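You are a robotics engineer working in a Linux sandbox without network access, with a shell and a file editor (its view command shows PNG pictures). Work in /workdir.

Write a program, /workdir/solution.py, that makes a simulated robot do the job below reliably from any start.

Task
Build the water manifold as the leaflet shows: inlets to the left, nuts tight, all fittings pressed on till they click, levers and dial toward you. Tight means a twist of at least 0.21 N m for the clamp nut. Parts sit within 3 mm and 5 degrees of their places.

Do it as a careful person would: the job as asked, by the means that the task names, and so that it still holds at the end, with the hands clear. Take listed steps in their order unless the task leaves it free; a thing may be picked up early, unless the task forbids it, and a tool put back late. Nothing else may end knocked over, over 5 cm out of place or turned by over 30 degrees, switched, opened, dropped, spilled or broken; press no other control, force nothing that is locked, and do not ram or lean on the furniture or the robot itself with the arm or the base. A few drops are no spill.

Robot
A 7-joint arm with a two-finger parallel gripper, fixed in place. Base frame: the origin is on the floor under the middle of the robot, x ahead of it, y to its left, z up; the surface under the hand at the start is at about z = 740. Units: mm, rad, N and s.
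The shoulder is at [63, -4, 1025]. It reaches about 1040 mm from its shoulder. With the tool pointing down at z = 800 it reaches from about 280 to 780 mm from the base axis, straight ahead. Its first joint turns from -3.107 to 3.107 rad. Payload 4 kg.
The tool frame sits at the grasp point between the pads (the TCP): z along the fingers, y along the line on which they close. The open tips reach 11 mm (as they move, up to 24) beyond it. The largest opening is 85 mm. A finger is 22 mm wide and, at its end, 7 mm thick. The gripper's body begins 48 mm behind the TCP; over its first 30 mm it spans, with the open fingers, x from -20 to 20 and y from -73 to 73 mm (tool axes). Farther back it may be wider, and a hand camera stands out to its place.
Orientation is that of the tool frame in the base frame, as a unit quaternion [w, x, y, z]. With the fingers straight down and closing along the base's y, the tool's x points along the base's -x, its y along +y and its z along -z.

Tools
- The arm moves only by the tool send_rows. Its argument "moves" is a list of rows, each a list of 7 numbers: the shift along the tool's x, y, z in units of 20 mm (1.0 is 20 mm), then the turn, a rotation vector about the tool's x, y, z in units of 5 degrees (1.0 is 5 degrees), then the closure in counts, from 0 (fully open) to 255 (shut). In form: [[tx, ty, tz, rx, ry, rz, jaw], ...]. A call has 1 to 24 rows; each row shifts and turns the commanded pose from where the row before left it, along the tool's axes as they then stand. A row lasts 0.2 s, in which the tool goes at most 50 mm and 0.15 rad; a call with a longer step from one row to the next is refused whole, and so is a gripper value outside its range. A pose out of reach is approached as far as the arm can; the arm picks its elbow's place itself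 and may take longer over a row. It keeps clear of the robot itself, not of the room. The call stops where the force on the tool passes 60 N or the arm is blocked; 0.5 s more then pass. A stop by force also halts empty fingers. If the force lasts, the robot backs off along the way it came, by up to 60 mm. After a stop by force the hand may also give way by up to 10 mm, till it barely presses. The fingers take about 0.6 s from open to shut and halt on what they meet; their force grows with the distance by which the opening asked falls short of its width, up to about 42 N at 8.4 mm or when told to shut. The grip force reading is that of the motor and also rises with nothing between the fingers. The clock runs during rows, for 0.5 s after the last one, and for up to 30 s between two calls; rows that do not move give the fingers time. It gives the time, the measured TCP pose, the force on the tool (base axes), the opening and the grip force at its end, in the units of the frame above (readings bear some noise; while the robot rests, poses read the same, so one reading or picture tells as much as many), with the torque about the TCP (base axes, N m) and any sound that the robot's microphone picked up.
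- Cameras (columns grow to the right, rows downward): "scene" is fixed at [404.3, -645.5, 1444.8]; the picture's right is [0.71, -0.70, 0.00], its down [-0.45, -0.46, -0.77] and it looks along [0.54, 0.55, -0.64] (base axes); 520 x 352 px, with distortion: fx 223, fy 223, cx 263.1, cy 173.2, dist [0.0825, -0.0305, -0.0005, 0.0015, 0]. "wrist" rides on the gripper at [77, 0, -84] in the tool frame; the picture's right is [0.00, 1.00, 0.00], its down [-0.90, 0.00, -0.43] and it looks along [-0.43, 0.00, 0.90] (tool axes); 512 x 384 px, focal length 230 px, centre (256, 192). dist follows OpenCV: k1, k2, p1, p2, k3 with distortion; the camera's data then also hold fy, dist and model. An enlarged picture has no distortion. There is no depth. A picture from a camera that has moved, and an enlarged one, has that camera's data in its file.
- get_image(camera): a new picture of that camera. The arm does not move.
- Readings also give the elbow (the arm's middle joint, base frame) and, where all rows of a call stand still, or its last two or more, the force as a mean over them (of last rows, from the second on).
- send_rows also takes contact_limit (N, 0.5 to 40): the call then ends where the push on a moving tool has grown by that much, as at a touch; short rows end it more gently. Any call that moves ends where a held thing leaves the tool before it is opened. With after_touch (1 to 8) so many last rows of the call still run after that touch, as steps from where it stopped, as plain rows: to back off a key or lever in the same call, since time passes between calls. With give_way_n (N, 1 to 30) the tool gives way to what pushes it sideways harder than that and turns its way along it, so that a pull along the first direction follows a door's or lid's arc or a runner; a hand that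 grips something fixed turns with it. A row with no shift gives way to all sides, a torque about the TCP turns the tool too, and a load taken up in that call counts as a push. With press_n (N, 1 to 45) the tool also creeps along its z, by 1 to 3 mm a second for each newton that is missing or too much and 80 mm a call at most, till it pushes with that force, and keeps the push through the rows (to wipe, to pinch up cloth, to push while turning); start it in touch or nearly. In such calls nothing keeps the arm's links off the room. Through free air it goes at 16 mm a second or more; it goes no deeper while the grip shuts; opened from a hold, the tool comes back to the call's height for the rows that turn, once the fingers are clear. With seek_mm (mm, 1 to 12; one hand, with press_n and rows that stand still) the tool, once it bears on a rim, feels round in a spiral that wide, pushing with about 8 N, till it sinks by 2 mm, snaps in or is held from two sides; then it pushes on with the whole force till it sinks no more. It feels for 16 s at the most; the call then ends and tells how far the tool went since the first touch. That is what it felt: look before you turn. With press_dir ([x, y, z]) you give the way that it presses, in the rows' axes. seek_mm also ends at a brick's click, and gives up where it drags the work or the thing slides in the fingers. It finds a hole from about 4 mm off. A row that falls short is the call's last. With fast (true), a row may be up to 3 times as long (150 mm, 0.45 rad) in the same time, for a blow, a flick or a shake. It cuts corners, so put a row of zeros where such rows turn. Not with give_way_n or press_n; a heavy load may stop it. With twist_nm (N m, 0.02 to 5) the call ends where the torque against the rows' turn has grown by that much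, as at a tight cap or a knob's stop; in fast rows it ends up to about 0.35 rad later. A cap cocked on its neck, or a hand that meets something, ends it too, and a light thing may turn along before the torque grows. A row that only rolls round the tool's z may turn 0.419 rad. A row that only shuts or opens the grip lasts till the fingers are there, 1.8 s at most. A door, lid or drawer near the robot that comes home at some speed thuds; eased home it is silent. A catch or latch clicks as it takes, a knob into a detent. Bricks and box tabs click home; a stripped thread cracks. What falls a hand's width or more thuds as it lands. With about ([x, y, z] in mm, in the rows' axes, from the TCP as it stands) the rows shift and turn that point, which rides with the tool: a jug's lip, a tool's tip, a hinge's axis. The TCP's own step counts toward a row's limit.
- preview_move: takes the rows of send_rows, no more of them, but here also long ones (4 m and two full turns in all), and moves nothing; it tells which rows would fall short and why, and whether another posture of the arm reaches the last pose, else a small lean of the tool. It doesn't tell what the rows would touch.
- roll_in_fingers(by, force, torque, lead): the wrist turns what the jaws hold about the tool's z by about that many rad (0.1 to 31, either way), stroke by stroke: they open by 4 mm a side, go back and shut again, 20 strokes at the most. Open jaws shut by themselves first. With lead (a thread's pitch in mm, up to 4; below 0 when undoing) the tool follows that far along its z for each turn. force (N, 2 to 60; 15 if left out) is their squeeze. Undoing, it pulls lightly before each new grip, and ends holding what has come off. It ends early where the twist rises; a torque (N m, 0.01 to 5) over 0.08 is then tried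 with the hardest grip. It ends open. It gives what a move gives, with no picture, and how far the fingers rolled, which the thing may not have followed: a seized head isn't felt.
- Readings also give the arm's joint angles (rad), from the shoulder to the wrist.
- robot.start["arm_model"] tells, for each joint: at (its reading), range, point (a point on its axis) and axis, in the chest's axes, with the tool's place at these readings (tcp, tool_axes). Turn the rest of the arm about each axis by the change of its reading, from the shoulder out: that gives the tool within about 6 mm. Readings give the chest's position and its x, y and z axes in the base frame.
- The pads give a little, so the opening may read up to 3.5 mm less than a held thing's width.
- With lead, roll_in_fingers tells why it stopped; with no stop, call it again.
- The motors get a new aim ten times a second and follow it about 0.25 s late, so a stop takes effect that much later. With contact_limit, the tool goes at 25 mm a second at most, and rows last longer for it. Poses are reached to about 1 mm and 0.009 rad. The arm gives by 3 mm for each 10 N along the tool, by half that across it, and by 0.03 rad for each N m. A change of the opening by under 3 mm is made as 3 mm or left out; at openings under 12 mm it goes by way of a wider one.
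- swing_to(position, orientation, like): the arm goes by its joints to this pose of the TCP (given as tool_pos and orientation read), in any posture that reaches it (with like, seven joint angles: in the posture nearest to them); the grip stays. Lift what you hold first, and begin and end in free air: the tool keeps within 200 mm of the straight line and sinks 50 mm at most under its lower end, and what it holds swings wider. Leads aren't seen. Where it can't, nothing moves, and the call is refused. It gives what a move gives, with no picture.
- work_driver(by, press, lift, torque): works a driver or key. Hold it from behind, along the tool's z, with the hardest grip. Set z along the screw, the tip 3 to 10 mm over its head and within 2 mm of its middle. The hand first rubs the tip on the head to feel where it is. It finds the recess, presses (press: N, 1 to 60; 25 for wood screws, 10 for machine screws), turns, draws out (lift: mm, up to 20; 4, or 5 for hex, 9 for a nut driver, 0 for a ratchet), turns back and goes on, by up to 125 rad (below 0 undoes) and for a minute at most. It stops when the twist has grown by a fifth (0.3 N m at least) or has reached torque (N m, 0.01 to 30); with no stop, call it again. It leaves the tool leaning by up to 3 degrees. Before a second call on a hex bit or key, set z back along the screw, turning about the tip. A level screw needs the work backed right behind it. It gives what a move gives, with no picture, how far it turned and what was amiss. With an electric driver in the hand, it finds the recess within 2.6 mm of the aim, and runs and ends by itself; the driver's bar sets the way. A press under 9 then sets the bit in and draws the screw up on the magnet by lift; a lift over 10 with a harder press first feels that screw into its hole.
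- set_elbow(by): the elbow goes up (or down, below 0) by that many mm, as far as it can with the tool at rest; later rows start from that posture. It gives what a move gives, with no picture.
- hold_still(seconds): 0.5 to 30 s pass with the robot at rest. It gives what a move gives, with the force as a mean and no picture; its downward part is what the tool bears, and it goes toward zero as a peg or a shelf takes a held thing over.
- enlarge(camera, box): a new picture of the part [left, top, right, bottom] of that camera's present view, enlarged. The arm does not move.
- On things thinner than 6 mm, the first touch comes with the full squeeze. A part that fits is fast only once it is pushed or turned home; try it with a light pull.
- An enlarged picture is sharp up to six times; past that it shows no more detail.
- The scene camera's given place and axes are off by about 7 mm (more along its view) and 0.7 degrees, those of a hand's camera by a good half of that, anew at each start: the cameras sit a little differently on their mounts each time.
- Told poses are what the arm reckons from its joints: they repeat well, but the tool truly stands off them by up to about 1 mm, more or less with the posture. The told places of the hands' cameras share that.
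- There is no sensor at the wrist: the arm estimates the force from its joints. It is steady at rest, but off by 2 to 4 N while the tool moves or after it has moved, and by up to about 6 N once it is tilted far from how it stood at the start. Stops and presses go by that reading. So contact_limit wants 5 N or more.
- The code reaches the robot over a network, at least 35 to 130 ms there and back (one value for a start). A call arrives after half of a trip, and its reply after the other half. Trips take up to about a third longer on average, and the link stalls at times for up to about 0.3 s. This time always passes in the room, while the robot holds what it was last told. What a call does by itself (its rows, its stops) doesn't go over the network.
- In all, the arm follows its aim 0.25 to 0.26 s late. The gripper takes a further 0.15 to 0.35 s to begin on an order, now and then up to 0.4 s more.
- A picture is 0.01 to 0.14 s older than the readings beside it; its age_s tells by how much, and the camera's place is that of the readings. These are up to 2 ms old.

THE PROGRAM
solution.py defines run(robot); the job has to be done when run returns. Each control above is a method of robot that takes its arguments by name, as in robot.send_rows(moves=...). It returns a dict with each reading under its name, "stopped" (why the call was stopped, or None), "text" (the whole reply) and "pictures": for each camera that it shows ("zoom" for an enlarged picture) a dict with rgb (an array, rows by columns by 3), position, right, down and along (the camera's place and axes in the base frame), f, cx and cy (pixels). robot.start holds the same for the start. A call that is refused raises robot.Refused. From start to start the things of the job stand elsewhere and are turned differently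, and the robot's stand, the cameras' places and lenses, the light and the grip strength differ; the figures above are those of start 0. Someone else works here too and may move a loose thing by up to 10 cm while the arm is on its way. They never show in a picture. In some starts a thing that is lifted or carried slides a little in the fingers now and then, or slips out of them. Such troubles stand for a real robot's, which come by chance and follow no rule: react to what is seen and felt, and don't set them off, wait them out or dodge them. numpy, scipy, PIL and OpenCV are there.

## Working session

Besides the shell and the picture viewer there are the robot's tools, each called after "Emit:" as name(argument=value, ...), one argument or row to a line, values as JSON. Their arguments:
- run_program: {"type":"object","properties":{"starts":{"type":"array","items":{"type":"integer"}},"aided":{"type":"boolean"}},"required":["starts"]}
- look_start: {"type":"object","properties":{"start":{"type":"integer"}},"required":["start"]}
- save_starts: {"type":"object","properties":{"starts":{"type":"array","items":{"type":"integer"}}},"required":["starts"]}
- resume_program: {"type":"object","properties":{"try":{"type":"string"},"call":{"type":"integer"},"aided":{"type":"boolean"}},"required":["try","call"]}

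Start 0 reads:
t: 0.0
tool_pos: [367.3, 277.0, 1081.4]
orientation: [0.0, 0.0, 1.0, 0.0]
force: [0.0, 0.0, 0.0]
ft_torque: [0.0, 0.0, 0.0]
opening: 85.1
finger_force: 0.0
joint angles: [0.609, 0.251, -0.161, 1.456, 0.04, 1.436, 2.37]
elbow: [148.0, 55.0, 1433.1]
chest position: [-0.0, 0.1, 1025.0]
chest axes: [[1.0, 0.0004, 0.0], [-0.0004, 1.0, 0.0], [0.0, 0.0, 1.0]]
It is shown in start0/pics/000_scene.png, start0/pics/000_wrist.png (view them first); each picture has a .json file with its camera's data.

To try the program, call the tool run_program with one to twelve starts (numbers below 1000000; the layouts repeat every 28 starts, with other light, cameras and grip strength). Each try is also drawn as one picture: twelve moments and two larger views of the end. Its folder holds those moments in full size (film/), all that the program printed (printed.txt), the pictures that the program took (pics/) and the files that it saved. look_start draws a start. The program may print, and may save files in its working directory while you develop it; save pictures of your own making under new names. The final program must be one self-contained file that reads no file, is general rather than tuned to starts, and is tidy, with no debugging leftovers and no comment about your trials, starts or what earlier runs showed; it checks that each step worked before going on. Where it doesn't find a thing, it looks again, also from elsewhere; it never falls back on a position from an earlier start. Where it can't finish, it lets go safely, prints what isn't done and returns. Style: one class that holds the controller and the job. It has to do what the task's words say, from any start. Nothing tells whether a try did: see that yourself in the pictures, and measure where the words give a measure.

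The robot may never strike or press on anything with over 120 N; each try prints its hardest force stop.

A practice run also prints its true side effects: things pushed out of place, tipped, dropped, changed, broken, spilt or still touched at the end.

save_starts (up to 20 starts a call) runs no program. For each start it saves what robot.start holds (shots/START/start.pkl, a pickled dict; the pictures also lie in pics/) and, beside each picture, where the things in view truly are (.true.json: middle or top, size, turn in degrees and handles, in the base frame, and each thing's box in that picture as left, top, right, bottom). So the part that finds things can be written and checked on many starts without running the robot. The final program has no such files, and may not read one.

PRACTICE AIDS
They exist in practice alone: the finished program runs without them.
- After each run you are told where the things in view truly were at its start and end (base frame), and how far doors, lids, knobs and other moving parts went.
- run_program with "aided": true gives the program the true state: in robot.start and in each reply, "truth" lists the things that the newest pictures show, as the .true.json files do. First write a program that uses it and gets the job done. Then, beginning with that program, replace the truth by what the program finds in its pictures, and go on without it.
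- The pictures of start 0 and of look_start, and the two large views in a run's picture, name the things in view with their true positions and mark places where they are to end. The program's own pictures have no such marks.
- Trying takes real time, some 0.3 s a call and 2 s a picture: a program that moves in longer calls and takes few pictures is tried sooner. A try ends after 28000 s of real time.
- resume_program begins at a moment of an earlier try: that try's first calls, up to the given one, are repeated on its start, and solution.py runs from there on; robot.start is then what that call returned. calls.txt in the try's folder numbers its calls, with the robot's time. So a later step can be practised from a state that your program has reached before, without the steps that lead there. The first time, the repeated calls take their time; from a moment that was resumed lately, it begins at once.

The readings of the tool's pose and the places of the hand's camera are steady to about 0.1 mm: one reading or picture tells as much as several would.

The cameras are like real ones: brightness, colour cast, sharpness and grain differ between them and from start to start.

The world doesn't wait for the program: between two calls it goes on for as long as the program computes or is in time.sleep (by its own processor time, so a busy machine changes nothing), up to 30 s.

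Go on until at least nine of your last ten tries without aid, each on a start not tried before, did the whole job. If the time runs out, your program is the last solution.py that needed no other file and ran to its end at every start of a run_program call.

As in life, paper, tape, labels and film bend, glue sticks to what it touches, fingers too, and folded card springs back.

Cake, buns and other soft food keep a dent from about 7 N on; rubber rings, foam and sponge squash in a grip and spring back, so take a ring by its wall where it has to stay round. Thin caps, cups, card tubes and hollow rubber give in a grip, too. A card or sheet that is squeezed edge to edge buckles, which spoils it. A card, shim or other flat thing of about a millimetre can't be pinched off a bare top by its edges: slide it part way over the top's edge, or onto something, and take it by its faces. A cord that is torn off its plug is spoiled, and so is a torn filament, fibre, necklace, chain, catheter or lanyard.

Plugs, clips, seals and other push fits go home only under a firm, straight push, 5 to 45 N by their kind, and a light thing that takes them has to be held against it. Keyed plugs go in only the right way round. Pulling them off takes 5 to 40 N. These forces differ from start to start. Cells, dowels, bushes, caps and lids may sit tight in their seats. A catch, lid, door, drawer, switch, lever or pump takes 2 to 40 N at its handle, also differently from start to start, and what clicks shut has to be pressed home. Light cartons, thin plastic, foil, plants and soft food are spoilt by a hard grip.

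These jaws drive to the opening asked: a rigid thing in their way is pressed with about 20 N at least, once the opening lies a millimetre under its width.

```bash
cd /workdir; ls -laR . | head -50; cat start0/pics/*.json; nproc; free -g; python3 -c "import cv2, scipy, numpy; print(cv2.__version__, scipy.__version__, numpy.__version__)"
```

```text
.:
total 16
drwxr-xr-x  4 agent agent 4096 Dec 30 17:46 .
drwxr-xr-x 22 root  root  4096 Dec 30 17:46 ..
drwxr-xr-x  2 agent agent 4096 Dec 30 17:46 pics
drwxr-xr-x  3 agent agent 4096 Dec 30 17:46 start0

./pics:
total 8
drwxr-xr-x 2 agent agent 4096 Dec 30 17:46 .
drwxr-xr-x 4 agent agent 4096 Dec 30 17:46 ..

./start0:
total 12
drwxr-xr-x 3 agent agent 4096 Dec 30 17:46 .
drwxr-xr-x 4 agent agent 4096 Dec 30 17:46 ..
drwxr-xr-x 2 agent agent 4096 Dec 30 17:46 pics

./start0/pics:
total 552
drwxr-xr-x 2 agent agent   4096 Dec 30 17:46 .
drwxr-xr-x 3 agent agent   4096 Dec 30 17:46 ..
-rw-r--r-- 1 agent agent    275 Jan  1  1970 000_scene.json
-rw-r--r-- 1 agent agent 274063 Jan  1  1970 000_scene.png
-rw-r--r-- 1 agent agent    191 Jan  1  1970 000_wrist.json
-rw-r--r-- 1 agent agent 271987 Jan  1  1970 000_wrist.png
{"position": [404.3, -645.5, 1444.8], "right": [0.7144, -0.6997, 0.0], "down": [-0.4478, -0.4571, -0.7685], "along": [0.5377, 0.549, -0.6399], "f": 223.0, "cx": 263.1, "cy": 173.2, "fy": 223.0, "dist": [0.0825, -0.0305, -0.0005, 0.0015, 0], "model": "radial", "age_s": 0.035}{"position": [291.2, 277.0, 1166.2], "right": [-0.0023, 1.0, 0.0022], "down": [0.9017, 0.001, 0.4324], "along": [0.4324, 0.003, -0.9017], "f": 230.4, "cx": 256.0, "cy": 192.0, "age_s": 0.031}2
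               total        used        free      shared  buff/cache   available
Mem:               3           0           3           0           0           3
Swap:              0           0           0
4.12.0 1.16.1 2.3.5
```

View /workdir/start0/pics/000_scene.png

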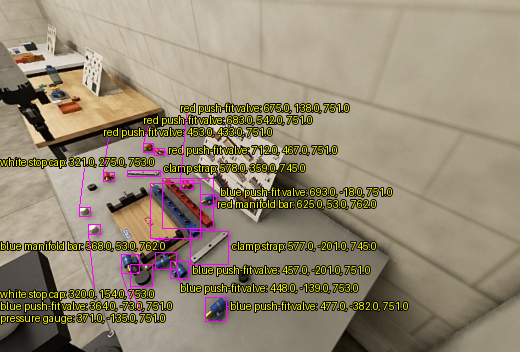

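View /workdir/start0/pics/000_wrist.png

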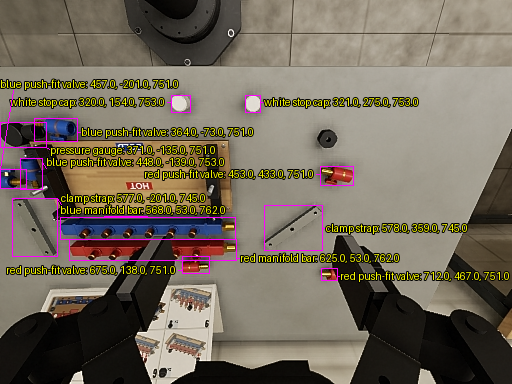

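Emit:
save_starts(
  starts=[0,1,2,3,4,5,6,7,8,9,10,11,12,13,14,15,16,17,18,19],
)

```text
shots/0: start.pkl, pics/000_scene.true.json, pics/000_wrist.true.json
shots/1: start.pkl, pics/000_scene.true.json, pics/000_wrist.true.json
shots/2: start.pkl, pics/000_scene.true.json, pics/000_wrist.true.json
shots/3: start.pkl, pics/000_scene.true.json, pics/000_wrist.true.json
shots/4: start.pkl, pics/000_scene.true.json, pics/000_wrist.true.json
shots/5: start.pkl, pics/000_scene.true.json, pics/000_wrist.true.json
shots/6: start.pkl, pics/000_scene.true.json, pics/000_wrist.true.json
shots/7: start.pkl, pics/000_scene.true.json, pics/000_wrist.true.json
shots/8: start.pkl, pics/000_scene.true.json, pics/000_wrist.true.json
shots/9: start.pkl, pics/000_scene.true.json, pics/000_wrist.true.json
shots/10: start.pkl, pics/000_scene.true.json, pics/000_wrist.true.json
shots/11: start.pkl, pics/000_scene.true.json, pics/000_wrist.true.json
shots/12: start.pkl, pics/000_scene.true.json, pics/000_wrist.true.json
shots/13: start.pkl, pics/000_scene.true.json, pics/000_wrist.true.json
shots/14: start.pkl, pics/000_scene.true.json, pics/000_wrist.true.json
shots/15: start.pkl, pics/000_scene.true.json, pics/000_wrist.true.json
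shots/16: start.pkl, pics/000_scene.true.json, pics/000_wrist.true.json
shots/17: start.pkl, pics/000_scene.true.json, pics/000_wrist.true.json
shots/18: start.pkl, pics/000_scene.true.json, pics/000_wrist.true.json
shots/19: start.pkl, pics/000_scene.true.json, pics/000_wrist.true.json
```

Emit:
look_start(
  start=1,
)

```text
t: 0.0
tool_pos: [447.6, -105.9, 1112.2]
orientation: [0.0, -0.001, 1.0, 0.0]
force: [0.0, 0.0, 0.0]
ft_torque: [0.0, 0.0, 0.0]
opening: 85.2
finger_force: 0.1
joint angles: [-0.033, 0.208, 0.307, 1.415, -0.063, 1.525, -2.805]
elbow: [149.0, -8.8, 1436.0]
chest position: [0.1, -0.0, 1024.7]
chest axes: [[1.0, 0.0004, 0.0], [-0.0004, 1.0, 0.0], [0.0, 0.0, 1.0]]
pictures: runs/002_start1/pics/000_scene.png, runs/002_start1/pics/000_wrist.png
```

```bash
cd /workdir; ls -R shots/0 runs; python3 -c "
import pickle,json
d=pickle.load(open('shots/0/start.pkl','rb'))
for k,v in d.items():
    if k=='pictures':
        for c,p in v.items(): print(c,{a:(b.shape if a=='rgb' else b) for a,b in p.items()})
    else: print(k,v)
"; cat shots/0/pics/000_scene.true.json; echo; cat shots/0/pics/000_wrist.true.json
```

```text
runs:
002_start1

runs/002_start1:
pics

runs/002_start1/pics:
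000_scene.json
000_scene.png
000_wrist.json
000_wrist.png

shots/0:
pics
start.pkl

shots/0/pics:
000_scene.json
000_scene.png
000_scene.true.json
000_wrist.json
000_wrist.png
000_wrist.true.json
stopped None
text t: 0.0
tool_pos: [367.3, 277.0, 1081.4]
orientation: [0.0, 0.0, 1.0, 0.0]
force: [0.0, 0.0, 0.0]
ft_torque: [0.0, 0.0, 0.0]
opening: 85.1
finger_force: 0.0
joint angles: [0.609, 0.251, -0.161, 1.456, 0.04, 1.436, 2.37]
elbow: [148.0, 55.0, 1433.1]
chest position: [-0.0, 0.1, 1025.0]
chest axes: [[1.0, 0.0004, 0.0], [-0.0004, 1.0, 0.0], [0.0, 0.0, 1.0]]
t 0.0
tool_pos [367.3, 277.0, 1081.4]
orientation [0.0, 0.0, 1.0, 0.0]
force [0.0, 0.0, 0.0]
ft_torque [0.0, 0.0, 0.0]
opening 85.1
finger_force 0.0
joint angles [0.609, 0.251, -0.161, 1.456, 0.04, 1.436, 2.37]
elbow [148.0, 55.0, 1433.1]
chest position [-0.0, 0.1, 1025.0]
chest axes [[1.0, 0.0004, 0.0], [-0.0004, 1.0, 0.0], [0.0, 0.0, 1.0]]
scene {'position': array([ 404.3, -645.5, 1444.8]), 'right': array([ 0.7144, -0.6997,  0.    ]), 'down': array([-0.4478, -0.4571, -0.7685]), 'along': array([ 0.5377,  0.549 , -0.6399]), 'f': 223.0, 'cx': 263.1, 'cy': 173.2, 'fy': 223.0, 'dist': array([ 0.0825, -0.0305, -0.0005,  0.0015,  0.    ]), 'model': 'radial', 'age_s': 0.035, 'rgb': (352, 520, 3)}
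wrist {'position': array([ 291.2,  277. , 1166.2]), 'right': array([-0.0023,  1.    ,  0.0022]), 'down': array([0.9017, 0.001 , 0.4324]), 'along': array([ 0.4324,  0.003 , -0.9017]), 'f': 230.4, 'cx': 256.0, 'cy': 192.0, 'age_s': 0.031, 'rgb': (384, 512, 3)}
arm_model {'at': [0.60947, 0.25168, -0.1604, 1.45578, 0.04014, 1.43623, 2.37103], 'range': [[-3.05433, 3.05433], [-2.19911, 2.19911], [-3.05433, 3.05433], [0.03491, 2.53073], [-3.05433, 3.05433], [-2.04204, 2.04204], [-3.05433, 3.05433]], 'point': [[60.0, 0.0, -128.4], [63.1, -4.4, 0.0], [109.7, 20.4, 203.8], [148.2, 54.9, 407.8], [292.1, 203.4, 380.3], [367.3, 276.6, 366.2], [367.3, 276.9, 198.7]], 'axis': [[0.0, 0.0, 1.0], [-0.5725, 0.8199, 0.0], [-0.2042, -0.1426, -0.9685], [-0.692, 0.7208, 0.0398], [-0.7113, -0.6902, 0.1331], [-0.6964, 0.7176, 0.0], [-0.0008, -0.0007, 1.0]], 'slides': [False, False, False, False, False, False, False], 'tcp': [367.4, 277.0, 56.7], 'tool_axes': [[-1.0, 0.0002, -0.0008], [0.0002, 1.0, 0.0007], [0.0008, 0.0007, -1.0]]}
{"time_s": 0.0, "things": [{"name": "red manifold bar", "centre": [625.0, 53.0, 762.0], "size": [362.0, 32.0, 45.0], "yaw": -90.0, "tilt": 0, "foot_top_z": [740.0, 785.0], "box": [162, 178, 213, 228]}, {"name": "blue manifold bar", "centre": [568.0, 53.0, 762.0], "size": [362.0, 32.0, 45.0], "yaw": -90.0, "tilt": 0, "foot_top_z": [740.0, 785.0], "box": [150, 183, 200, 238]}, {"name": "clamp strap", "centre": [578.0, 359.0, 745.0], "size": [144.0, 22.0, 10.0], "yaw": -48.0, "tilt": 0, "foot_top_z": [740.0, 750.0], "box": [127, 170, 160, 176]}, {"name": "clamp strap", "centre": [577.0, -201.0, 745.0], "size": [144.0, 22.0, 10.0], "yaw": -177.0, "tilt": 0, "foot_top_z": [740.0, 750.0], "box": [190, 231, 228, 264]}, {"name": "red push-fit valve", "centre": [453.0, 433.0, 751.0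], "size": [25.0, 38.0, 58.0], "yaw": -12.0, "tilt": 90, "foot_top_z": [733.0, 768.0], "box": [103, 172, 114, 181]}, {"name": "red push-fit valve", "centre": [683.0, 542.0, 751.0], "size": [25.0, 38.0, 58.0], "yaw": -56.0, "tilt": 90, "foot_top_z": [733.0, 768.0], "box": [143, 143, 153, 152]}, {"name": "white stop cap", "centre": [321.0, 275.0, 753.0], "size": [25.0, 25.0, 26.0], "yaw": -38.0, "tilt": 0, "foot_top_z": [740.0, 766.0], "box": [79, 207, 90, 216]}, {"name": "red push-fit valve", "centre": [712.0, 467.0, 751.0], "size": [25.0, 38.0, 58.0], "yaw": 0.0, "tilt": 90, "foot_top_z": [733.0, 768.0], "box": [154, 148, 164, 155]}, {"name": "red push-fit valve", "centre": [675.0, 138.0, 751.0], "size": [25.0, 38.0, 58.0], "yaw": -178.0, "tilt": 90, "foot_top_z": [733.0, 768.0], "box": [180, 180, 193, 189]}, {"name": "white stop cap", "centre": [320.0, 154.0, 753.0], "size": [25.0, 25.0, 26.0], "yaw": -30.0, "tilt": 0, "foot_top_z": [740.0, 766.0], "box": [88, 224, 100, 234]}, {"name": "blue push-fit valve", "centre": [457.0, -201.0, 751.0], "size": [25.0, 38.0, 58.0], "yaw": 180.0, "tilt": 90, "foot_top_z": [733.0, 768.0], "box": [170, 261, 188, 278]}, {"name": "blue push-fit valve", "centre": [693.0, -18.0, 751.0], "size": [25.0, 38.0, 58.0], "yaw": -100.0, "tilt": 90, "foot_top_z": [733.0, 768.0], "box": [200, 194, 216, 206]}, {"name": "blue push-fit valve", "centre": [364.0, -73.0, 751.0], "size": [25.0, 38.0, 58.0], "yaw": -8.0, "tilt": 90, "foot_top_z": [735.0, 767.0], "box": [121, 254, 139, 273]}, {"name": "pressure gauge", "centre": [371.0, -135.0, 751.0], "size": [40.0, 25.0, 67.0], "yaw": 8.0, "tilt": 94, "foot_top_z": [736.0, 767.0], "box": [130, 264, 152, 286]}, {"name": "blue push-fit valve", "centre": [477.0, -382.0, 751.0], "size": [25.0, 38.0, 58.0], "yaw":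 -92.0, "tilt": 90, "foot_top_z": [733.0, 768.0], "box": [205, 297, 226, 321]}, {"name": "blue push-fit valve", "centre": [448.0, -139.0, 753.0], "size": [25.0, 38.0, 58.0], "yaw": -98.0, "tilt": 90, "foot_top_z": [738.0, 768.0], "box": [155, 252, 176, 269]}]}
{"time_s": 0.0, "things": [{"name": "red manifold bar", "centre": [625.0, 53.0, 762.0], "size": [362.0, 32.0, 45.0], "yaw": -90.0, "tilt": 0, "foot_top_z": [740.0, 785.0], "box": [69, 239, 236, 260]}, {"name": "blue manifold bar", "centre": [568.0, 53.0, 762.0], "size": [362.0, 32.0, 45.0], "yaw": -90.0, "tilt": 0, "foot_top_z": [740.0, 785.0], "box": [60, 217, 235, 239]}, {"name": "clamp strap", "centre": [578.0, 359.0, 745.0], "size": [144.0, 22.0, 10.0], "yaw": -48.0, "tilt": 0, "foot_top_z": [740.0, 750.0], "box": [264, 205, 322, 250]}, {"name": "clamp strap", "centre": [577.0, -201.0, 745.0], "size": [144.0, 22.0, 10.0], "yaw": -177.0, "tilt": 0, "foot_top_z": [740.0, 750.0], "box": [12, 198, 57, 256]}, {"name": "red push-fit valve", "centre": [453.0, 433.0, 751.0], "size": [25.0, 38.0, 58.0], "yaw": -12.0, "tilt": 90, "foot_top_z": [733.0, 768.0], "box": [320, 166, 353, 185]}, {"name": "red push-fit valve", "centre": [683.0, 542.0, 751.0], "size": [25.0, 38.0, 58.0], "yaw": -56.0, "tilt": 90, "foot_top_z": [733.0, 768.0]}, {"name": "white stop cap", "centre": [321.0, 275.0, 753.0], "size": [25.0, 25.0, 26.0], "yaw": -38.0, "tilt": 0, "foot_top_z": [740.0, 766.0], "box": [245, 95, 260, 112]}, {"name": "red push-fit valve", "centre": [712.0, 467.0, 751.0], "size": [25.0, 38.0, 58.0], "yaw": 0.0, "tilt": 90, "foot_top_z": [733.0, 768.0], "box": [321, 268, 337, 280]}, {"name": "red push-fit valve", "centre": [675.0, 138.0, 751.0], "size": [25.0, 38.0, 58.0], "yaw": -178.0, "tilt": 90, "foot_top_z": [733.0, 768.0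], "box": [182, 256, 209, 273]}, {"name": "white stop cap", "centre": [320.0, 154.0, 753.0], "size": [25.0, 25.0, 26.0], "yaw": -30.0, "tilt": 0, "foot_top_z": [740.0, 766.0], "box": [171, 95, 190, 112]}, {"name": "blue push-fit valve", "centre": [457.0, -201.0, 751.0], "size": [25.0, 38.0, 58.0], "yaw": 180.0, "tilt": 90, "foot_top_z": [733.0, 768.0], "box": [0, 169, 26, 188]}, {"name": "blue push-fit valve", "centre": [693.0, -18.0, 751.0], "size": [25.0, 38.0, 58.0], "yaw": -100.0, "tilt": 90, "foot_top_z": [733.0, 768.0]}, {"name": "blue push-fit valve", "centre": [364.0, -73.0, 751.0], "size": [25.0, 38.0, 58.0], "yaw": -8.0, "tilt": 90, "foot_top_z": [735.0, 767.0], "box": [34, 118, 77, 141]}, {"name": "pressure gauge", "centre": [371.0, -135.0, 751.0], "size": [40.0, 25.0, 67.0], "yaw": 8.0, "tilt": 94, "foot_top_z": [736.0, 767.0], "box": [0, 122, 46, 147]}, {"name": "blue push-fit valve", "centre": [477.0, -382.0, 751.0], "size": [25.0, 38.0, 58.0], "yaw": -92.0, "tilt": 90, "foot_top_z": [733.0, 768.0]}, {"name": "blue push-fit valve", "centre": [448.0, -139.0, 753.0], "size": [25.0, 38.0, 58.0], "yaw": -98.0, "tilt": 90, "foot_top_z": [738.0, 768.0], "box": [20, 158, 42, 189]}]}
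```

View /workdir/runs/002_start1/pics/000_wrist.png

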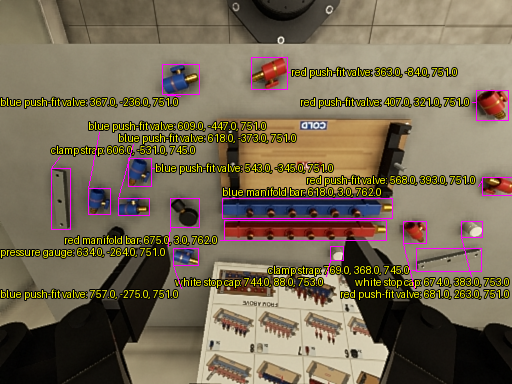

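View /workdir/runs/002_start1/pics/000_scene.png

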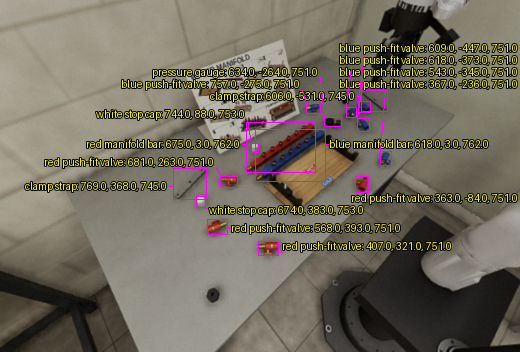

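```bash
cd /workdir; cat > summ.py <<'E'
import json,pickle,sys,glob
import numpy as np
for s in range(28):
    try: d=pickle.load(open(f'shots/{s}/start.pkl','rb'))
    except: continue
    th={}
    for c in ('scene','wrist'):
        for t in json.load(open(f'shots/{s}/pics/000_{c}.true.json'))['things']:
            th[(t['name'],tuple(t['centre']))]=t
    print('start',s,d['tool_pos'],np.round(d['pictures']['scene']['position']),d['pictures']['wrist']['f'], d['arm_model']['point'][1], d['chest position'])
    for k in sorted(th):
        t=th[k]; print('   ',t['name'],t['centre'],t['size'],t['yaw'],t['tilt'])
E
python3 summ.py | head -150
python3 -c "
from PIL import Image
ims=[Image.open(f'shots/{s}/pics/000_wrist.png') for s in range(12)]
W=Image.new('RGB',(512*4,384*3))
for i,m in enumerate(ims): W.paste(m,(512*(i%4),384*(i//4)))
W.save('/tmp/a.png')"
```

```text
start 0 [367.3, 277.0, 1081.4] [ 404. -646. 1445.] 230.4 [63.1, -4.4, 0.0] [-0.0, 0.1, 1025.0]
    blue manifold bar [568.0, 53.0, 762.0] [362.0, 32.0, 45.0] -90.0 0
    blue push-fit valve [364.0, -73.0, 751.0] [25.0, 38.0, 58.0] -8.0 90
    blue push-fit valve [448.0, -139.0, 753.0] [25.0, 38.0, 58.0] -98.0 90
    blue push-fit valve [457.0, -201.0, 751.0] [25.0, 38.0, 58.0] 180.0 90
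    blue push-fit valve [477.0, -382.0, 751.0] [25.0, 38.0, 58.0] -92.0 90
    blue push-fit valve [693.0, -18.0, 751.0] [25.0, 38.0, 58.0] -100.0 90
    clamp strap [577.0, -201.0, 745.0] [144.0, 22.0, 10.0] -177.0 0
    clamp strap [578.0, 359.0, 745.0] [144.0, 22.0, 10.0] -48.0 0
    pressure gauge [371.0, -135.0, 751.0] [40.0, 25.0, 67.0] 8.0 94
    red manifold bar [625.0, 53.0, 762.0] [362.0, 32.0, 45.0] -90.0 0
    red push-fit valve [453.0, 433.0, 751.0] [25.0, 38.0, 58.0] -12.0 90
    red push-fit valve [675.0, 138.0, 751.0] [25.0, 38.0, 58.0] -178.0 90
    red push-fit valve [683.0, 542.0, 751.0] [25.0, 38.0, 58.0] -56.0 90
    red push-fit valve [712.0, 467.0, 751.0] [25.0, 38.0, 58.0] 0.0 90
    white stop cap [320.0, 154.0, 753.0] [25.0, 25.0, 26.0] -30.0 0
    white stop cap [321.0, 275.0, 753.0] [25.0, 25.0, 26.0] -38.0 0
start 1 [447.6, -105.9, 1112.2] [ 224.  497. 1444.] 230.4 [59.8, -5.4, 0.0] [0.1, -0.0, 1024.7]
    blue manifold bar [618.0, 3.0, 762.0] [362.0, 32.0, 45.0] -90.0 0
    blue push-fit valve [367.0, -236.0, 751.0] [25.0, 38.0, 58.0] -165.0 90
    blue push-fit valve [543.0, -345.0, 751.0] [25.0, 38.0, 58.0] 58.0 90
    blue push-fit valve [609.0, -447.0, 751.0] [25.0, 38.0, 58.0] 64.0 90
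    blue push-fit valve [618.0, -373.0, 751.0] [25.0, 38.0, 58.0] -178.0 90
    blue push-fit valve [757.0, -275.0, 751.0] [25.0, 38.0, 58.0] 158.0 90
    clamp strap [606.0, -531.0, 745.0] [144.0, 22.0, 10.0] -16.0 0
    clamp strap [769.0, 368.0, 745.0] [144.0, 22.0, 10.0] -73.0 0
    pressure gauge [634.0, -264.0, 751.0] [40.0, 25.0, 67.0] 121.0 94
    red manifold bar [675.0, 3.0, 762.0] [362.0, 32.0, 45.0] -90.0 0
    red push-fit valve [363.0, -84.0, 751.0] [25.0, 38.0, 58.0] 21.0 90
    red push-fit valve [407.0, 321.0, 751.0] [25.0, 38.0, 58.0] 141.0 90
    red push-fit valve [568.0, 393.0, 751.0] [25.0, 38.0, 58.0] -19.0 90
    red push-fit valve [681.0, 263.0, 751.0] [25.0, 38.0, 58.0] 135.0 90
    white stop cap [674.0, 383.0, 753.0] [25.0, 25.0, 26.0] 143.0 0
    white stop cap [744.0, 88.0, 753.0] [25.0, 25.0, 26.0] -93.0 0
start 2 [323.0, 327.3, 1092.3] [ 404. -496. 1284.] 230.4 [64.0, -3.6, 0.0] [0.2, 0.1, 1024.8]
    blue manifold bar [622.0, 114.0, 762.0] [362.0, 32.0, 45.0] -88.0 0
    blue push-fit valve [379.0, -317.0, 751.0] [25.0, 38.0, 58.0] 164.0 90
    blue push-fit valve [383.0, 50.0, 751.0] [25.0, 38.0, 58.0] 140.0 90
    blue push-fit valve [473.0, -310.0, 751.0] [25.0, 38.0, 58.0] -58.0 90
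    blue push-fit valve [492.0, -214.0, 751.0] [25.0, 38.0, 58.0] -72.0 90
    blue push-fit valve [608.0, -253.0, 751.0] [25.0, 38.0, 58.0] 115.0 90
    clamp strap [700.0, 499.0, 745.0] [144.0, 22.0, 10.0] -70.0 0
    clamp strap [711.0, -150.0, 745.0] [144.0, 22.0, 10.0] 54.0 0
    pressure gauge [389.0, -127.0, 751.0] [40.0, 25.0, 67.0] -11.0 94
    red manifold bar [678.0, 126.0, 762.0] [362.0, 32.0, 45.0] -89.0 0
    red push-fit valve [428.0, 460.0, 751.0] [25.0, 38.0, 58.0] 84.0 90
    red push-fit valve [451.0, 590.0, 751.0] [25.0, 38.0, 58.0] 77.0 90
    red push-fit valve [632.0, 659.0, 751.0] [25.0, 38.0, 58.0] 94.0 90
    red push-fit valve [748.0, 283.0, 751.0] [25.0, 38.0, 58.0] 3.0 90
    white stop cap [390.0, 135.0, 753.0] [25.0, 25.0, 26.0] 89.0 0
    white stop cap [586.0, 356.0, 753.0] [25.0, 25.0, 26.0] 126.0 0
start 3 [413.4, 317.6, 1030.0] [  52.  645. 1284.] 230.4 [63.2, -4.3, 0.0] [-0.1, -0.1, 1024.6]
    blue manifold bar [560.0, -16.0, 762.0] [362.0, 32.0, 45.0] 94.0 0
    blue push-fit valve [316.0, -279.0, 751.0] [25.0, 38.0, 58.0] 106.0 90
    blue push-fit valve [336.0, -392.0, 751.0] [25.0, 38.0, 58.0] 9.0 90
    blue push-fit valve [359.0, -22.0, 751.0] [25.0, 38.0, 58.0] 1.0 90
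    blue push-fit valve [413.0, -322.0, 751.0] [25.0, 38.0, 58.0] 25.0 90
    blue push-fit valve [677.0, 24.0, 751.0] [25.0, 38.0, 58.0] 95.0 90
    clamp strap [466.0, -529.0, 745.0] [144.0, 22.0, 10.0] -69.0 0
    clamp strap [649.0, 316.0, 745.0] [144.0, 22.0, 10.0] -75.0 0
    pressure gauge [345.0, -497.0, 751.0] [40.0, 25.0, 67.0] 128.0 94
    red manifold bar [625.0, -47.0, 762.0] [362.0, 32.0, 45.0] -90.0 0
    red push-fit valve [434.0, 184.0, 751.0] [25.0, 38.0, 58.0] 12.0 90
    red push-fit valve [445.0, 359.0, 751.0] [25.0, 38.0, 58.0] -126.0 90
    red push-fit valve [471.0, 270.0, 751.0] [25.0, 38.0, 58.0] 10.0 90
    red push-fit valve [581.0, 442.0, 751.0] [25.0, 38.0, 58.0] -115.0 90
    white stop cap [336.0, 43.0, 753.0] [25.0, 25.0, 26.0] 40.0 0
    white stop cap [552.0, 294.0, 753.0] [25.0, 25.0, 26.0] -161.0 0
start 4 [55.8, 477.3, 1009.0] [ 220.  647. 1442.] 230.4 [65.4, 0.0, 0.0] [0.2, -0.0, 1024.8]
    blue manifold bar [464.0, 413.0, 762.0] [362.0, 32.0, 45.0] -46.0 0
    blue push-fit valve [426.0, 168.0, 751.0] [25.0, 38.0, 58.0] 139.0 90
    blue push-fit valve [511.0, 135.0, 751.0] [25.0, 38.0, 58.0] -49.0 90
    blue push-fit valve [582.0, 177.0, 751.0] [25.0, 38.0, 58.0] -43.0 90
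    blue push-fit valve [629.0, 250.0, 751.0] [25.0, 38.0, 58.0] -62.0 90
    blue push-fit valve [719.0, 164.0, 751.0] [25.0, 38.0, 58.0] 131.0 90
    clamp strap [275.0, 672.0, 745.0] [144.0, 22.0, 10.0] -173.0 0
    clamp strap [779.0, 306.0, 745.0] [144.0, 22.0, 10.0] -76.0 0
    pressure gauge [608.0, 410.0, 751.0] [40.0, 25.0, 67.0] -64.0 94
    red manifold bar [487.0, 466.0, 762.0] [362.0, 32.0, 45.0] -46.0 0
    red push-fit valve [8.0, 535.0, 751.0] [25.0, 38.0, 58.0] 3.0 90
    red push-fit valve [105.0, 594.0, 751.0] [25.0, 38.0, 58.0] 42.0 90
    red push-fit valve [125.0, 484.0, 751.0] [25.0, 38.0, 58.0] 85.0 90
    red push-fit valve [218.0, 318.0, 751.0] [25.0, 38.0, 58.0] -6.0 90
    white stop cap [-44.0, 678.0, 753.0] [25.0, 25.0, 26.0] 72.0 0
    white stop cap [199.0, 747.0, 753.0] [25.0, 25.0, 26.0] -20.0 0
start 5 [475.5, 266.5, 1086.8] [ 222.  496. 1444.] 230.4 [62.0, -5.0, 0.0] [0.1, 0.0, 1024.7]
    blue manifold bar [571.0, 53.0, 762.0] [362.0, 32.0, 45.0] -90.0 0
    blue push-fit valve [331.0, -110.0, 751.0] [25.0, 38.0, 58.0] 135.0 90
    blue push-fit valve [510.0, -219.0, 751.0] [25.0, 38.0, 58.0] 154.0 90
    blue push-fit valve [525.0, -300.0, 751.0] [25.0, 38.0, 58.0] 3.0 90
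    blue push-fit valve [571.0, -437.0, 751.0] [25.0, 38.0, 58.0] 122.0 90
    blue push-fit valve [622.0, -192.0, 751.0] [25.0, 38.0, 58.0] 66.0 90
    clamp strap [389.0, 288.0, 745.0] [144.0, 22.0, 10.0] -20.0 0
    clamp strap [414.0, -458.0, 745.0] [144.0, 22.0, 10.0] 91.0 0
    pressure gauge [704.0, -213.0, 751.0] [40.0, 25.0, 67.0] -161.0 94
    red manifold bar [624.0, 31.0, 762.0] [362.0, 32.0, 45.0] -90.0 0
    red push-fit valve [361.0, 102.0, 751.0] [25.0, 38.0, 58.0] 166.0 90
    red push-fit valve [521.0, 454.0, 751.0] [25.0, 38.0, 58.0] 131.0 90
    red push-fit valve [548.0, 329.0, 751.0] [25.0, 38.0, 58.0] 96.0 90
    red push-fit valve [704.0, 381.0, 751.0] [25.0, 38.0, 58.0] 3.0 90
    white stop cap [309.0, 176.0, 753.0] [25.0, 25.0, 26.0] -66.0 0
    white stop cap [402.0, 407.0, 753.0] [25.0, 25.0, 26.0] 121.0 0
start 6 [178.2, 378.6, 1046.7] [  54.  650. 1283.] 230.4 [65.1, -1.6, 0.0] [0.1, -0.0, 1025.0]
    blue manifold bar [435.0, 510.0, 762.0] [362.0, 32.0, 45.0] -45.0 0
    blue push-fit valve [476.0, 128.0, 751.0] [25.0, 38.0, 58.0] -96.0 90
    blue push-fit valve [496.0, 646.0, 751.0] [25.0, 38.0, 58.0] 65.0 90
    blue push-fit valve [567.0, 110.0, 751.0] [25.0, 38.0, 58.0] 91.0 90
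    blue push-fit valve [574.0, 254.0, 751.0] [25.0, 38.0, 58.0] 112.0 90
    blue push-fit valve [729.0, 367.0, 751.0] [25.0, 38.0, 58.0] 131.0 90
    clamp strap [126.0, 809.0, 745.0] [144.0, 22.0, 10.0] 156.0 0
    clamp strap [746.0, 198.0, 745.0] [144.0, 22.0, 10.0] -61.0 0
    pressure gauge [401.0, 200.0, 751.0] [40.0, 25.0, 67.0] -155.0 94
    red manifold bar [475.0, 550.0, 762.0] [362.0, 32.0, 45.0] -45.0 0
    red push-fit valve [127.0, 647.0, 751.0] [25.0, 38.0, 58.0] -61.0 90
    red push-fit valve [178.0, 602.0, 751.0] [25.0, 38.0, 58.0] 93.0 90
    red push-fit valve [221.0, 849.0, 751.0] [25.0, 38.0, 58.0] -132.0 90
    red push-fit valve [241.0, 409.0, 751.0] [25.0, 38.0, 58.0] -5.0 90
    white stop cap [45.0, 656.0, 753.0] [25.0, 25.0, 26.0] -10.0 0
    white stop cap [428.0, 694.0, 753.0] [25.0, 25.0, 26.0] -75.0 0
start 7 [301.7, 347.2, 1017.1] [ 223. -496. 1444.] 230.4 [64.3, -3.2, 0.0] [-0.0, -0.2, 1024.9]
    blue manifold bar [581.0, 82.0, 762.0] [362.0, 32.0, 45.0] -89.0 0
    blue push-fit valve [347.0, -297.0, 751.0] [25.0, 38.0, 58.0] -137.0 90
    blue push-fit valve [364.0, 6.0, 753.0] [25.0, 38.0, 58.0] -163.0 90
    blue push-fit valve [389.0, -385.0, 751.0] [25.0, 38.0, 58.0] 8.0 90
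    blue push-fit valve [486.0, -271.0, 751.0] [25.0, 38.0, 58.0] 144.0 90
    blue push-fit valve [671.0, 13.0, 751.0] [25.0, 38.0, 58.0] -42.0 90
    clamp strap [567.0, -204.0, 745.0] [144.0, 22.0, 10.0] -79.0 0
    clamp strap [617.0, 419.0, 745.0] [144.0, 22.0, 10.0] 9.0 0
    pressure gauge [417.0, -180.0, 751.0] [40.0, 25.0, 67.0] -100.0 94
    red manifold bar [663.0, -300.0, 762.0] [362.0, 32.0, 45.0] 84.0 0
    red push-fit valve [353.0, 183.0, 751.0] [25.0, 38.0, 58.0] -55.0 90
    red push-fit valve [382.0, 517.0, 751.0] [25.0, 38.0, 58.0] 114.0 90
    red push-fit valve [419.0, 401.0, 751.0] [25.0, 38.0, 58.0] 78.0 90
    red push-fit valve [748.0, 490.0, 751.0] [25.0, 38.0, 58.0] 20.0 90
    white stop cap [322.0, 399.0, 753.0] [25.0, 25.0, 26.0] 42.0 0
    white stop cap [671.0, 273.0, 753.0] [25.0, 25.0, 26.0] -159.0 0
start 8 [385.1, 193.7, 1081.0] [  51. -644. 1445.] 230.4 [59.9, -5.4, 0.0] [-0.0, 0.2, 1025.0]
    blue manifold bar [568.0, -47.0, 762.0] [362.0, 32.0, 45.0] -90.0 0
    blue push-fit valve [391.0, -374.0, 751.0] [25.0, 38.0, 58.0] 65.0 90
    blue push-fit valve [423.0, -293.0, 751.0] [25.0, 38.0, 58.0] -167.0 90
    blue push-fit valve [470.0, -442.0, 751.0] [25.0, 38.0, 58.0] -12.0 90
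    blue push-fit valve [524.0, -264.0, 751.0] [25.0, 38.0, 58.0] -10.0 90
    blue push-fit valve [632.0, -559.0, 751.0] [25.0, 38.0, 58.0] -43.0 90
    clamp strap [591.0, -322.0, 745.0] [144.0, 22.0, 10.0] -95.0 0
    clamp strap [676.0, 232.0, 745.0] [144.0, 22.0, 10.0] 34.0 0
    pressure gauge [491.0, -612.0, 751.0] [40.0, 25.0, 67.0] 103.0 94
    red manifold bar [644.0, -46.0, 762.0] [362.0, 32.0, 45.0] -99.0 0
    red push-fit valve [331.0, 241.0, 751.0] [25.0, 38.0, 58.0] -59.0 90
    red push-fit valve [332.0, -33.0, 751.0] [25.0, 38.0, 58.0] 80.0 90
    red push-fit valve [552.0, 230.0, 751.0] [25.0, 38.0, 58.0] 142.0 90Traceback (most recent call last):
  File "/workdir/summ.py", line 12, in <module>
    t=th[k]; print('   ',t['name'],t['centre'],t['size'],t['yaw'],t['tilt'])
             ~~~~~^^^^^^^^^^^^^^^^^^^^^^^^^^^^^^^^^^^^^^^^^^^^^^^^^^^^^^^^^^
BrokenPipeError: [Errno 32] Broken pipe
```

View /tmp/a.png

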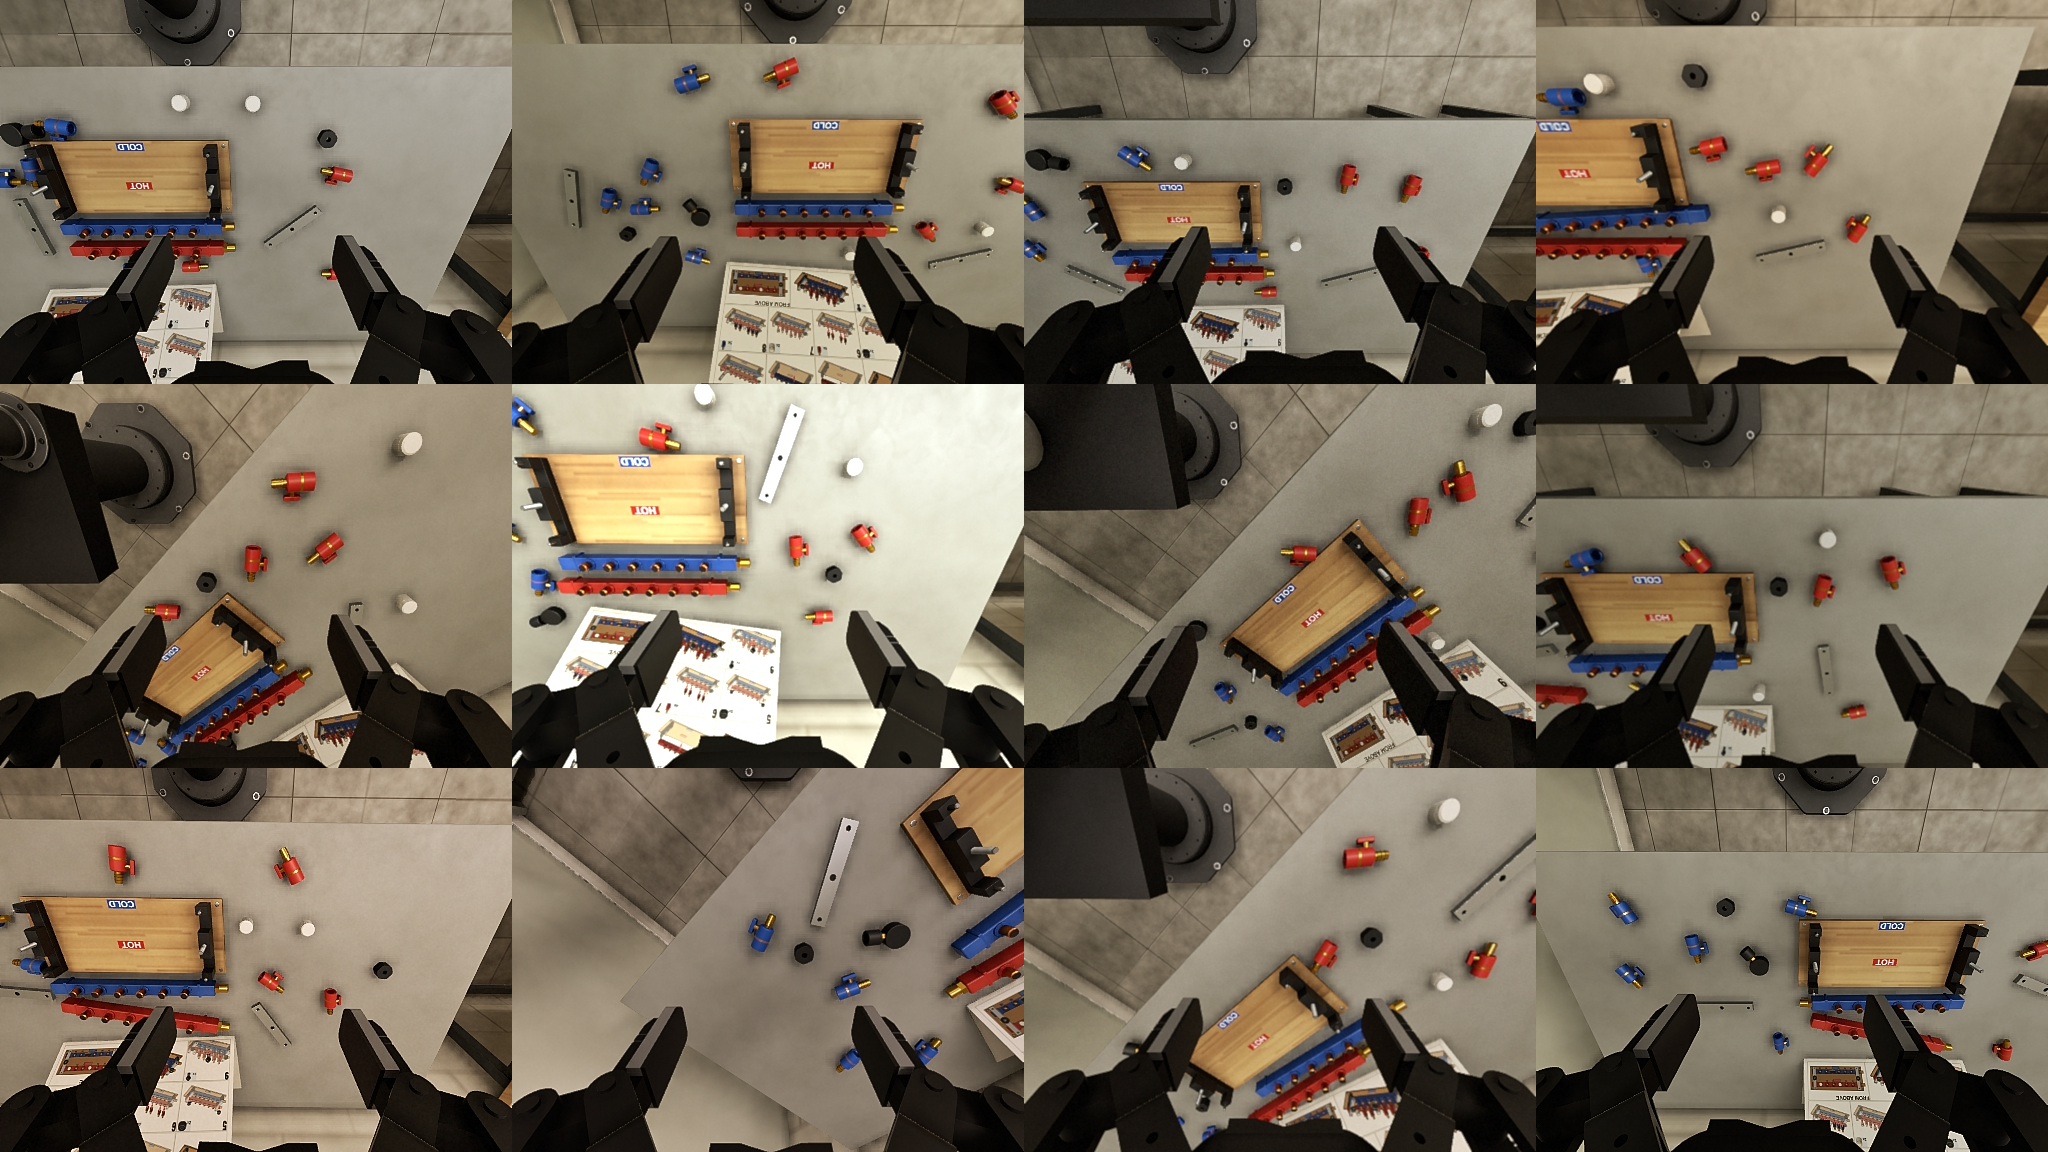

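Emit:
save_starts(
  starts=[20,21,22,23,24,25,26,27],
)

```text
shots/20: start.pkl, pics/000_scene.true.json, pics/000_wrist.true.json
shots/21: start.pkl, pics/000_scene.true.json, pics/000_wrist.true.json
shots/22: start.pkl, pics/000_scene.true.json, pics/000_wrist.true.json
shots/23: start.pkl, pics/000_scene.true.json, pics/000_wrist.true.json
shots/24: start.pkl, pics/000_scene.true.json, pics/000_wrist.true.json
shots/25: start.pkl, pics/000_scene.true.json, pics/000_wrist.true.json
shots/26: start.pkl, pics/000_scene.true.json, pics/000_wrist.true.json
shots/27: start.pkl, pics/000_scene.true.json, pics/000_wrist.true.json
```

```bash
cd /workdir; mkdir -p dev; cat > dev/base.py <<'E'
import numpy as np, cv2, pickle
from scipy.spatial.transform import Rotation as Rot

def Rq(q): return Rot.from_quat([q[1],q[2],q[3],q[0]]).as_matrix()
def qR(R):
    x,y,z,w=Rot.from_matrix(R).as_quat(); return [float(w),float(x),float(y),float(z)]
def Rz(a): return Rot.from_euler('z',a,degrees=True).as_matrix()
def Ry(a): return Rot.from_euler('y',a,degrees=True).as_matrix()
def Rx(a): return Rot.from_euler('x',a,degrees=True).as_matrix()
DOWN=np.diag([-1.,1,-1])
class B:
    def __init__(s,robot):
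        s.r=robot; s.last=robot.start; s.jaw=0; s.n=0
        s.p=np.array(s.last['tool_pos'],float); s.R=Rq(s.last['orientation'])
    def rows(s,p,R,step=40,turn=0.13):
        p=np.array(p,float)
        rv=Rot.from_matrix(s.R.T@R).as_rotvec()
        n=int(max(1,np.ceil(np.linalg.norm(p-s.p)/step),np.ceil(np.linalg.norm(rv)/turn)))
        out=[];Rc=s.R.copy()
        for i in range(n):
            d=Rc.T@(p-s.p)/n
            out.append([*(d/20),*(np.degrees(rv/n)/5),s.jaw])
            Rc=Rc@Rot.from_rotvec(rv/n).as_matrix()
        return [[float(v) for v in r] for r in out]
    def go(s,p,R=None,step=40,turn=0.13,**k):
        if R is None: R=s.R
        rows=s.rows(p,R,step,turn)
        for i in range(0,len(rows),24):
            s.last=s.r.send_rows(moves=rows[i:i+24],**k)
            if s.last['stopped']: break
        s.p=np.array(s.last['tool_pos'],float); s.R=Rq(s.last['orientation'])
        print('go',np.round(p,1),'->',s.p,'err',np.round(np.degrees(Rot.from_matrix(s.R.T@R).as_rotvec()),2),s.last['stopped'],s.last['force'],s.last['joint angles'], list(s.last.get('pictures',{})))
        return s.last
    def save(s,name,res):
        pickle.dump(res,open(name+'.pkl','wb'))
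E
cat dev/base.py > solution.py; cat >> solution.py <<'E'
def run(robot):
    b=B(robot)
    print([m for m in dir(robot) if not m.startswith('_')])
    print(robot.start.get('truth'))
    # leaflet
    R=Rz(180)@DOWN@Ry(0)
    R=DOWN@Ry(-20)
    r=b.go([560,30,1000],R)
    print(r['text'])
    r=robot.get_image(camera='wrist'); print(r['text']); print(r.keys())
    for box in ([0,100,256,292],[128,100,384,292],[256,100,512,292]):
        r=robot.enlarge(camera='wrist',box=box)
    print(r['text']); print({k:(v.shape if k=='rgb' else v) for k,v in r['pictures']['zoom'].items()})
    r=robot.enlarge(camera='scene',box=[190,120,290,220])
    r=robot.enlarge(camera='scene',box=[100,170,220,290])
E
```

```text
(no output)
```

Emit:
run_program(
  starts=[0],
  aided=true,
)

```text
start 0: the program ran to its end; ended at 3 s after 7 calls; force stops 0; side effects: none; picture: runs/004_start0/film.png
truly, at the start (base frame, mm): red manifold bar middle [625.0, 53.0, 762.0], turned -90.0 degrees; blue manifold bar middle [568.0, 53.0, 762.0], turned -90.0 degrees; clamp strap middle [578.0, 359.0, 745.0], turned -48.0 degrees; clamp strap middle [577.0, -201.0, 745.0], turned -177.0 degrees; red push-fit valve middle [453.0, 433.0, 751.0], turned -12.0 degrees; red push-fit valve middle [683.0, 542.0, 751.0], turned -56.0 degrees; white stop cap middle [321.0, 275.0, 753.0], turned -38.0 degrees; red push-fit valve middle [712.0, 467.0, 751.0], turned 0.0 degrees; red push-fit valve middle [675.0, 138.0, 751.0], turned -178.0 degrees; white stop cap middle [320.0, 154.0, 753.0], turned -30.0 degrees; blue push-fit valve middle [457.0, -201.0, 751.0], turned 180.0 degrees; blue push-fit valve middle [693.0, -18.0, 751.0], turned -100.0 degrees; blue push-fit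 valve middle [364.0, -73.0, 751.0], turned -8.0 degrees; pressure gauge middle [371.0, -135.0, 751.0], turned 8.0 degrees; blue push-fit valve middle [477.0, -382.0, 751.0], turned -92.0 degrees; blue push-fit valve middle [448.0, -139.0, 753.0], turned -98.0 degrees
truly, at the end (base frame, mm): red manifold bar middle [625.0, 53.0, 762.0], turned -90.0 degrees; blue manifold bar middle [568.0, 53.0, 762.0], turned -90.0 degrees; clamp strap middle [578.0, 359.0, 745.0], turned -48.0 degrees; clamp strap middle [577.0, -201.0, 745.0], turned -177.0 degrees; red push-fit valve middle [453.0, 433.0, 751.0], turned -12.0 degrees; red push-fit valve middle [683.0, 542.0, 751.0], turned -56.0 degrees; white stop cap middle [321.0, 275.0, 753.0], turned -38.0 degrees; red push-fit valve middle [712.0, 467.0, 751.0], turned 0.0 degrees; red push-fit valve middle [675.0, 138.0, 751.0], turned -178.0 degrees; white stop cap middle [320.0, 154.0, 753.0], turned -30.0 degrees; blue push-fit valve middle [457.0, -201.0, 751.0], turned 180.0 degrees; blue push-fit valve middle [693.0, -18.0, 751.0], turned -100.0 degrees; blue push-fit valve middle [364.0, -73.0, 751.0], turned -8.0 degrees; pressure gauge middle [371.0, -135.0, 751.0], turned 8.0 degrees; blue push-fit valve middle [477.0, -382.0, 751.0], turned -92.0 degrees; blue push-fit valve middle [448.0, -139.0, 753.0], turned -98.0 degrees
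5.0, 38.0, 58.0], 'yaw': -56.0, 'tilt': 90, 'foot_top_z': [733.0, 768.0]}, {'name': 'white stop cap', 'centre': [321.0, 275.0, 753.0], 'size': [25.0, 25.0, 26.0], 'yaw': -38.0, 'tilt': 0, 'foot_top_z': [740.0, 766.0]}, {'name': 'red push-fit valve', 'centre': [712.0, 467.0, 751.0], 'size': [25.0, 38.0, 58.0], 'yaw': 0.0, 'tilt': 90, 'foot_top_z': [733.0, 768.0]}, {'name': 'red push-fit valve', 'centre': [675.0, 138.0, 751.0], 'size': [25.0, 38.0, 58.0], 'yaw': -178.0, 'tilt': 90, 'foot_top_z': [733.0, 768.0]}, {'name': 'white stop cap', 'centre': [320.0, 154.0, 753.0], 'size': [25.0, 25.0, 26.0], 'yaw': -30.0, 'tilt': 0, 'foot_top_z': [740.0, 766.0]}, {'name': 'blue push-fit valve', 'centre': [457.0, -201.0, 751.0], 'size': [25.0, 38.0, 58.0], 'yaw': 180.0, 'tilt': 90, 'foot_top_z': [733.0, 768.0]}, {'name': 'blue push-fit valve', 'centre': [693.0, -18.0, 751.0], 'size': [25.0, 38.0, 58.0], 'yaw': -100.0, 'tilt': 90, 'foot_top_z': [733.0, 768.0]}, {'name': 'blue push-fit valve', 'centre': [364.0, -73.0, 751.0], 'size': [25.0, 38.0, 58.0], 'yaw': -8.0, 'tilt': 90, 'foot_top_z': [735.0, 767.0]}, {'name': 'pressure gauge', 'centre': [371.0, -135.0, 751.0], 'size': [40.0, 25.0, 67.0], 'yaw': 8.0, 'tilt': 94, 'foot_top_z': [736.0, 767.0]}, {'name': 'blue push-fit valve', 'centre': [477.0, -382.0, 751.0], 'size': [25.0, 38.0, 58.0], 'yaw': -92.0, 'tilt': 90, 'foot_top_z': [733.0, 768.0]}, {'name': 'blue push-fit valve', 'centre': [448.0, -139.0, 753.0], 'size': [25.0, 38.0, 58.0], 'yaw': -98.0, 'tilt': 90, 'foot_top_z': [738.0, 768.0]}]
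go [ 560   30 1000] -> [560.7  30.  999.5] err [ 0.23 -0.19 -0.04] None [-0.9, 1.5, -0.8] [0.065, 0.276, -0.007, 1.752, 0.033, 0.768, 3.053] []
t: 2.4
tool_pos: [560.7, 30.0, 999.5]
orientation: [0.172, 0.0, 0.985, 0.002]
force: [-0.9, 1.5, -0.8]
ft_torque: [-0.26, -0.24, -0.04]
opening: 85.1
finger_force: 0.0
joint angles: [0.065, 0.276, -0.007, 1.752, 0.033, 0.768, 3.053]
elbow: [175.0, 2.1, 1429.9]
joints allow a turn about the tool's z of: [6.283, 0.0]
chest position: [0.1, 0.1, 1025.0]
chest axes: [[1.0, 0.0, -0.0001], [0.0, 1.0, 0.0], [0.0001, 0.0, 1.0]]
taken
dict_keys(['stopped', 'text', 'taken', 'truth', 'pictures'])
2.00 times; it has an f, cx and cy of its own
{'position': array([ 460.1,   29.5, 1054. ]), 'right': array([-0.0024,  1.    ,  0.0024]), 'down': array([ 7.013e-01, -1.000e-04,  7.129e-01]), 'along': array([ 0.7129,  0.0034, -0.7013]), 'f': 460.8, 'cx': 0.0, 'cy': 184.0, 'age_s': 0.022, 'rgb': (384, 512, 3)}
```

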